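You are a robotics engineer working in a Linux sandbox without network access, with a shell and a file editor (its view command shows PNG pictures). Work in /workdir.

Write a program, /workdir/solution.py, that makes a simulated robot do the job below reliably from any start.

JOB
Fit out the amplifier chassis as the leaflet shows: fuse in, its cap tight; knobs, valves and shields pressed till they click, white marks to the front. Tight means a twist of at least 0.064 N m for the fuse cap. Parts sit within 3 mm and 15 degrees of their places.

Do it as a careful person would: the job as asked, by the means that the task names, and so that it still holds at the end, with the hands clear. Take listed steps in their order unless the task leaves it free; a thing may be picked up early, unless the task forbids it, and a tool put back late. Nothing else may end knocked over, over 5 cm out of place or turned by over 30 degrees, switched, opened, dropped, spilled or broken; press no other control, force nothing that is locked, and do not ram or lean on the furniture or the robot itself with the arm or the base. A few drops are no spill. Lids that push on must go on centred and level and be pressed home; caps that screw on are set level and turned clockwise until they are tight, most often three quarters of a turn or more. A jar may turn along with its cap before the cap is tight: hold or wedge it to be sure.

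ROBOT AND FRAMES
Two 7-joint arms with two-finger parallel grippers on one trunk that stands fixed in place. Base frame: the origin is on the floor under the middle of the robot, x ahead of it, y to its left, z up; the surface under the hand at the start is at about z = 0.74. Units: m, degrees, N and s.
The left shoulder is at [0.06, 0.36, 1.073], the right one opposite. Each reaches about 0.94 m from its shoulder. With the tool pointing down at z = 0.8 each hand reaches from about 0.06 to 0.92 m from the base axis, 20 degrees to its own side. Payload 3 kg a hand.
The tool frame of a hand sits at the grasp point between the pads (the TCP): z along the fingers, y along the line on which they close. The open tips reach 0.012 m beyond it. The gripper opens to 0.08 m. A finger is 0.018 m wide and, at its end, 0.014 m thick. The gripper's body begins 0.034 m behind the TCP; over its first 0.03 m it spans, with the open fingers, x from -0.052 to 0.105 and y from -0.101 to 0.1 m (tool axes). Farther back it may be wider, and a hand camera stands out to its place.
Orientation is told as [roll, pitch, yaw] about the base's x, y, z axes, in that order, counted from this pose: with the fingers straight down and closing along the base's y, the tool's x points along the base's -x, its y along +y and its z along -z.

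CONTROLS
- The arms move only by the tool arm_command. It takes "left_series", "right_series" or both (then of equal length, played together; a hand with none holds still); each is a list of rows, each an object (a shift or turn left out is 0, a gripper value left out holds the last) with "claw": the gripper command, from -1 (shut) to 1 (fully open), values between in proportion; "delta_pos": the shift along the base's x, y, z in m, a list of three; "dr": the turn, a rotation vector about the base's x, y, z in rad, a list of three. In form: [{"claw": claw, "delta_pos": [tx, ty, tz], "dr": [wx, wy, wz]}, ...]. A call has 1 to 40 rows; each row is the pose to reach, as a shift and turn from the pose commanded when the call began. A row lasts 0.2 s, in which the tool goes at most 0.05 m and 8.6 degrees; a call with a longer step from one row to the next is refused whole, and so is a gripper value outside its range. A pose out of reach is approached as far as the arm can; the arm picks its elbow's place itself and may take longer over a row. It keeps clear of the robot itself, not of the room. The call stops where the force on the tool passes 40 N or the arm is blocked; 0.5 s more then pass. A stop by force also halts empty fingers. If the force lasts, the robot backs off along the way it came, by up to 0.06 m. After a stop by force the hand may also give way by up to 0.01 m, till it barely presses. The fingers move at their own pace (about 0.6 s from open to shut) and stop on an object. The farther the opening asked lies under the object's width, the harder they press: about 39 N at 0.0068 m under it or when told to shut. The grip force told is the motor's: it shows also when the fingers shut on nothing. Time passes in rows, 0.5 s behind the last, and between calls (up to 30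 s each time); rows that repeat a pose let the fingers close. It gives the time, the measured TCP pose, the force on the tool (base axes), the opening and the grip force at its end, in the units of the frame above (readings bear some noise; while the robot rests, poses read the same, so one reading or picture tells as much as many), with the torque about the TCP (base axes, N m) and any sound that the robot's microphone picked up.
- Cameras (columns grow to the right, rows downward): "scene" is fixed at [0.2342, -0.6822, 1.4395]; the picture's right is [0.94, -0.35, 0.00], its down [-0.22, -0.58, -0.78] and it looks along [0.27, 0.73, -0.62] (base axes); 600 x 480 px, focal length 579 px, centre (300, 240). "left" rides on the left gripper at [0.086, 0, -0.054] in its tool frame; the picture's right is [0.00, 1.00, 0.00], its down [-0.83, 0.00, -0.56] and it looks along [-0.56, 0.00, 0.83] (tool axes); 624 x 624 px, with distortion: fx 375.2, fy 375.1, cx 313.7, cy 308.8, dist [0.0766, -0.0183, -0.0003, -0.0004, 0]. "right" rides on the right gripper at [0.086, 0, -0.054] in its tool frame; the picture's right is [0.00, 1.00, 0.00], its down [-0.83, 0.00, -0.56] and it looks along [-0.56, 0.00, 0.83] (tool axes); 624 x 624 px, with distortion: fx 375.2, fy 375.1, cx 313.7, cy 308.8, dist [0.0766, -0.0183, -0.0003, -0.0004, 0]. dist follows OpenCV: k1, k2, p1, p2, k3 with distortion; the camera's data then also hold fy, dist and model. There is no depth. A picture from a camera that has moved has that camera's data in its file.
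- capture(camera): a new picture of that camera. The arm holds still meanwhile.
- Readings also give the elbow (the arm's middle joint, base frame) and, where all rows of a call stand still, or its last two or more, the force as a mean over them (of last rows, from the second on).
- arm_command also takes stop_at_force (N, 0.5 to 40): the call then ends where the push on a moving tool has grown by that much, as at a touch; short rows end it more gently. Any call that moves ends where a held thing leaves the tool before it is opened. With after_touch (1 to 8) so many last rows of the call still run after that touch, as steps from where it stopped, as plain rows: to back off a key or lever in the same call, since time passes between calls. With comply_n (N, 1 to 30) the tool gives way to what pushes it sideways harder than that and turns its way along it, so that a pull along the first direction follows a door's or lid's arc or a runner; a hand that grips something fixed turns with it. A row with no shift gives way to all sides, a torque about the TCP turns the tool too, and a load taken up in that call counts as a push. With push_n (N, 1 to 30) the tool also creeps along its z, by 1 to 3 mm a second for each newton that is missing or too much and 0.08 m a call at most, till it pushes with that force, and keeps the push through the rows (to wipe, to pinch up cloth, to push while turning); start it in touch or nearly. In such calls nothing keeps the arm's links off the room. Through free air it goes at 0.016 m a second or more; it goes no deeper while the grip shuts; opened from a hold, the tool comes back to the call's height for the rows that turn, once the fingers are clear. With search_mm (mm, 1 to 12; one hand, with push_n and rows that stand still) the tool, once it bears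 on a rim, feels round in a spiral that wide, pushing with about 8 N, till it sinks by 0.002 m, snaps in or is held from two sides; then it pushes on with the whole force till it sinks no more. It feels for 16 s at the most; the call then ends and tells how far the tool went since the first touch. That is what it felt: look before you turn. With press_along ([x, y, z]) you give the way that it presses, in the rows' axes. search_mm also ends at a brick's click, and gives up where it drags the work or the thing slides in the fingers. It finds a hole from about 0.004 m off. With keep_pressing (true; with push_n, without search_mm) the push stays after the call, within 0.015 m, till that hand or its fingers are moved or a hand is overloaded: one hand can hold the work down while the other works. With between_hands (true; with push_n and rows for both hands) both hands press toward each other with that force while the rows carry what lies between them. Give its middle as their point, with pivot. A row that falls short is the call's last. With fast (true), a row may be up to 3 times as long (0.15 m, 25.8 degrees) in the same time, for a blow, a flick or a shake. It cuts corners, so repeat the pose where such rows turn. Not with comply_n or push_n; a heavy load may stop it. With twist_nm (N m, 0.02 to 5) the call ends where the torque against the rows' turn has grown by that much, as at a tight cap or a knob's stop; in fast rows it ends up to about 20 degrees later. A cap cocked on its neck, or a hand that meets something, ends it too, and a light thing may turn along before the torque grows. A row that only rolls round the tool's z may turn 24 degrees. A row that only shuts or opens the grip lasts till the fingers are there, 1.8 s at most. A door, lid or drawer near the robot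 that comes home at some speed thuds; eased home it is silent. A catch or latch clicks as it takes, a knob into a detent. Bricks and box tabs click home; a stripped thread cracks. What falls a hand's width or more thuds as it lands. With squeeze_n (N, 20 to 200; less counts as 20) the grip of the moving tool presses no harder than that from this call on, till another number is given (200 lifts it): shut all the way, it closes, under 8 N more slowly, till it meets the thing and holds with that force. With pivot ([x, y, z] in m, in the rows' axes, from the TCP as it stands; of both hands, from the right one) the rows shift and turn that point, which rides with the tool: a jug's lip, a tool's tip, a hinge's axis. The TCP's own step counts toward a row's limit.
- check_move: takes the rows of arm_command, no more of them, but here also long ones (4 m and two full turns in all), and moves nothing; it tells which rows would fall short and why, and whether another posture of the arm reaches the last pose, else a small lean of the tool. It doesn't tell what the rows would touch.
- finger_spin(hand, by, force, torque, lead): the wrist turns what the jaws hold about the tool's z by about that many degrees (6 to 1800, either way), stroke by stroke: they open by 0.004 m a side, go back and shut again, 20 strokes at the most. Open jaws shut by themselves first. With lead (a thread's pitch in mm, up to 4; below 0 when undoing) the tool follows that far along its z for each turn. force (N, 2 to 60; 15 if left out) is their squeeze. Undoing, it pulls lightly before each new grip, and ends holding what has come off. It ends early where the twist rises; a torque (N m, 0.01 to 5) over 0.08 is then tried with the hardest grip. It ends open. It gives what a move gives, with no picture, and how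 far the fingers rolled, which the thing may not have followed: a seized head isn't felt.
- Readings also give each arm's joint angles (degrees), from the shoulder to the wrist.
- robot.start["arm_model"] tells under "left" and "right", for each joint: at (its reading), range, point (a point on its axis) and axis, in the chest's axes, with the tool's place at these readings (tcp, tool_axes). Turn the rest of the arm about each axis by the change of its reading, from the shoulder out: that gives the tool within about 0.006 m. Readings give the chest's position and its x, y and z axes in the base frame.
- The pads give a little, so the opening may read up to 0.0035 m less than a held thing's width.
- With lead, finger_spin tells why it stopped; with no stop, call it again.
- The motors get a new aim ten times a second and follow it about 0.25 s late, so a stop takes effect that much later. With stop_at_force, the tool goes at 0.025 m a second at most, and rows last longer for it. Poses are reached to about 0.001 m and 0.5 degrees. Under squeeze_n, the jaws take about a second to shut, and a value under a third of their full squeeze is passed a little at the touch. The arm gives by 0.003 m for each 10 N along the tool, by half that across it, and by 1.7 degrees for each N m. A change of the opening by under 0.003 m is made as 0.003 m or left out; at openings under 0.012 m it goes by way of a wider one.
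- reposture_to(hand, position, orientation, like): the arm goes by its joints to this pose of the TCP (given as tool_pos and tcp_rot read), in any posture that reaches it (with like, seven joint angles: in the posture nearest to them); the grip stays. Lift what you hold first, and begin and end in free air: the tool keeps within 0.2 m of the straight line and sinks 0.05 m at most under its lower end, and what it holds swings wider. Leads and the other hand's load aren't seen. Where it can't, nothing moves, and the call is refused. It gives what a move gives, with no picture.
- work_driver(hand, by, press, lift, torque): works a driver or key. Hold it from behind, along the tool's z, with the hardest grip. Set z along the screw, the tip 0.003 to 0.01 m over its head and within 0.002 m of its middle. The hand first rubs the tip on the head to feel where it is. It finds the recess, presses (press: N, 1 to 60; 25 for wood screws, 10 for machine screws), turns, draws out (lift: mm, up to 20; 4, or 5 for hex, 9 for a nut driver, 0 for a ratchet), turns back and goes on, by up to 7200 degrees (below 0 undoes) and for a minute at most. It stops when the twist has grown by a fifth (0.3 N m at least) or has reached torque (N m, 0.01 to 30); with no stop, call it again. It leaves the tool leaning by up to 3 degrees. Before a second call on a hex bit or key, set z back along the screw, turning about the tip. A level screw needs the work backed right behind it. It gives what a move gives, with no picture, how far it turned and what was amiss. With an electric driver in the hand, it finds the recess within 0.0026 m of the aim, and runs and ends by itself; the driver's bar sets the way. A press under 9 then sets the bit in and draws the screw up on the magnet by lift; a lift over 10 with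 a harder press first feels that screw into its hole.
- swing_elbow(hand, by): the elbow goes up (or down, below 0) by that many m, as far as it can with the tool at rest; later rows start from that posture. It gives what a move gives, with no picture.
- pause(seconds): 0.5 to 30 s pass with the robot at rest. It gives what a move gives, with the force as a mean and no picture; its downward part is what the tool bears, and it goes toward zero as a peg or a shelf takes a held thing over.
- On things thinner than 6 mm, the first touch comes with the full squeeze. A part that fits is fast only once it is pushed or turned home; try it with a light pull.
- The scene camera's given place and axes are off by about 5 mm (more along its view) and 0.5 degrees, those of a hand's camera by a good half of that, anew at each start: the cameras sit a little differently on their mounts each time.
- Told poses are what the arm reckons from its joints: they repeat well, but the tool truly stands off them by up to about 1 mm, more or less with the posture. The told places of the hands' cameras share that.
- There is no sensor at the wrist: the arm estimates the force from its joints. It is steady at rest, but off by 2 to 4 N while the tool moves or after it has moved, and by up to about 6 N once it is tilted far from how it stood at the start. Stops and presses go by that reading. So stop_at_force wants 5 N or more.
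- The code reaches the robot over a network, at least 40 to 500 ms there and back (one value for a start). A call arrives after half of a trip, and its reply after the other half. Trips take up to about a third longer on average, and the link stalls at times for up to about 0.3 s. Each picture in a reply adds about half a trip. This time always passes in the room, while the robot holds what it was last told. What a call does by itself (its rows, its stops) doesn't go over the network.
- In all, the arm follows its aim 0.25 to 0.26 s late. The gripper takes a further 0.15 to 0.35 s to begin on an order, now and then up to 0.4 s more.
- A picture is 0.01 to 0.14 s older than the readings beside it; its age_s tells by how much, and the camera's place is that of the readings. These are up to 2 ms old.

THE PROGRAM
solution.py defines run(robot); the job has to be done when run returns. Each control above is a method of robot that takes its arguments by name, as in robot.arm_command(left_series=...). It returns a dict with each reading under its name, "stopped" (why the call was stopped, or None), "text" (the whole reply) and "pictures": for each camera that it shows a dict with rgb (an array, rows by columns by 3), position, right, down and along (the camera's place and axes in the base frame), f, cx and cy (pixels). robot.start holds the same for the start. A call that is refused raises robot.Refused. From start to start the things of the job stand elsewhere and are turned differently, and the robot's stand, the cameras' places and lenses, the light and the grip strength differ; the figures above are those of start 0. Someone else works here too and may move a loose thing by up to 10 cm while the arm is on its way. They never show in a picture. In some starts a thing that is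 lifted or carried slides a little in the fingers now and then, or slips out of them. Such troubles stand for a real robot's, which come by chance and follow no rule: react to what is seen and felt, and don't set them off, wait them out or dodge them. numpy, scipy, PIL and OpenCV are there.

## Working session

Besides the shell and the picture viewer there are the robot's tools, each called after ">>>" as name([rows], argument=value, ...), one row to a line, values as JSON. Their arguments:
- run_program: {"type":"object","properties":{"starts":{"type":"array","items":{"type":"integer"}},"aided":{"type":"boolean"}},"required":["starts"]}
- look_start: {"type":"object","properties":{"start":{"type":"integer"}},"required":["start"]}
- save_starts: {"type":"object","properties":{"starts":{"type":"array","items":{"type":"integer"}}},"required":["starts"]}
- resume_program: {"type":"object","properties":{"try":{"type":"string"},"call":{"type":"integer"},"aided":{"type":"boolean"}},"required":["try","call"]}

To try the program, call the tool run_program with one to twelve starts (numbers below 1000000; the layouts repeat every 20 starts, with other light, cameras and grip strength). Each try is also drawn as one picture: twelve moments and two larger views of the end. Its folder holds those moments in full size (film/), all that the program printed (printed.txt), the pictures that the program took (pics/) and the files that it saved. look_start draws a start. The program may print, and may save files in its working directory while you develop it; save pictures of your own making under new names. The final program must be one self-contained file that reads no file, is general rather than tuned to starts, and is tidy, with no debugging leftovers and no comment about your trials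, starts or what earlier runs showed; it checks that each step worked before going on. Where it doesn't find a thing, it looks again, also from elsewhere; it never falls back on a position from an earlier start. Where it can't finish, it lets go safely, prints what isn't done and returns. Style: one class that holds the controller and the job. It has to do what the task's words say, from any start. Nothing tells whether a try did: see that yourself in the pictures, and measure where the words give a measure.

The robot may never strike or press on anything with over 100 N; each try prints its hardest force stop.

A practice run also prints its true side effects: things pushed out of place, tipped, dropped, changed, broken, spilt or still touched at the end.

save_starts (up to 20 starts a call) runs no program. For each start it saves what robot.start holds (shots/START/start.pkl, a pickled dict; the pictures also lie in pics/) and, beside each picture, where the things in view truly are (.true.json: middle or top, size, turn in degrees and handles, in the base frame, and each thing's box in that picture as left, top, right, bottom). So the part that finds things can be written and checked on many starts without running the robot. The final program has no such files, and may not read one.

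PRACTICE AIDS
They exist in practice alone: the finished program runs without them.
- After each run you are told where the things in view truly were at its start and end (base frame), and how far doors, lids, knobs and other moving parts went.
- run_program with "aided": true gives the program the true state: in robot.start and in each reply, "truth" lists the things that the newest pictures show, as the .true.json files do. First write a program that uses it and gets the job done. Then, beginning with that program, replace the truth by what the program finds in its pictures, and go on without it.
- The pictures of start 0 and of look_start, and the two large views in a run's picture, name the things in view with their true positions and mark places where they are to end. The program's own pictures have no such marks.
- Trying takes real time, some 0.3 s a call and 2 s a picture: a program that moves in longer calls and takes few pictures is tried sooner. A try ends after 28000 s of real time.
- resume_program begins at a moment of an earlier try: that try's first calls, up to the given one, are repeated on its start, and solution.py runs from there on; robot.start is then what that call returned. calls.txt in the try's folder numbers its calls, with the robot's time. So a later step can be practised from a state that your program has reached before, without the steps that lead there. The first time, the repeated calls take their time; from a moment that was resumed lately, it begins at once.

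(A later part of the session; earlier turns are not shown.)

View /tmp/v.png

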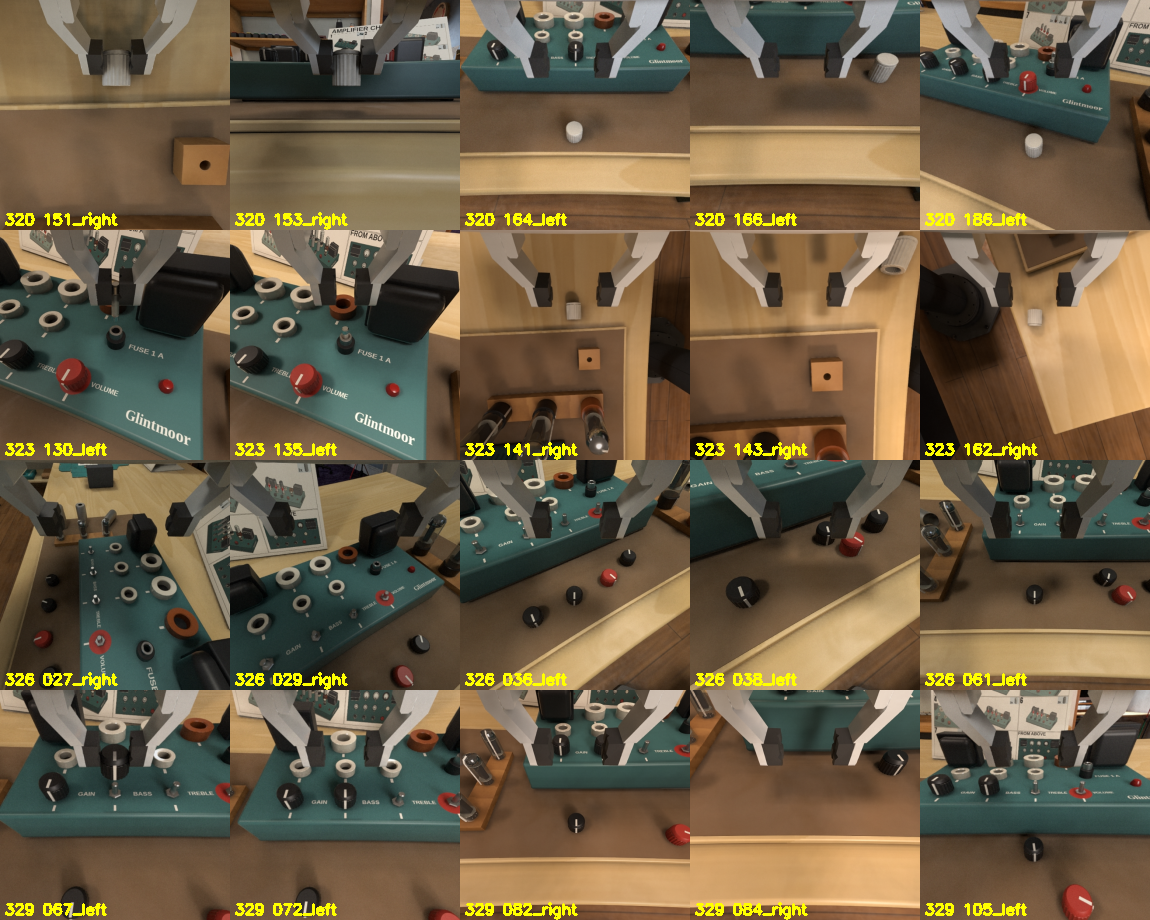

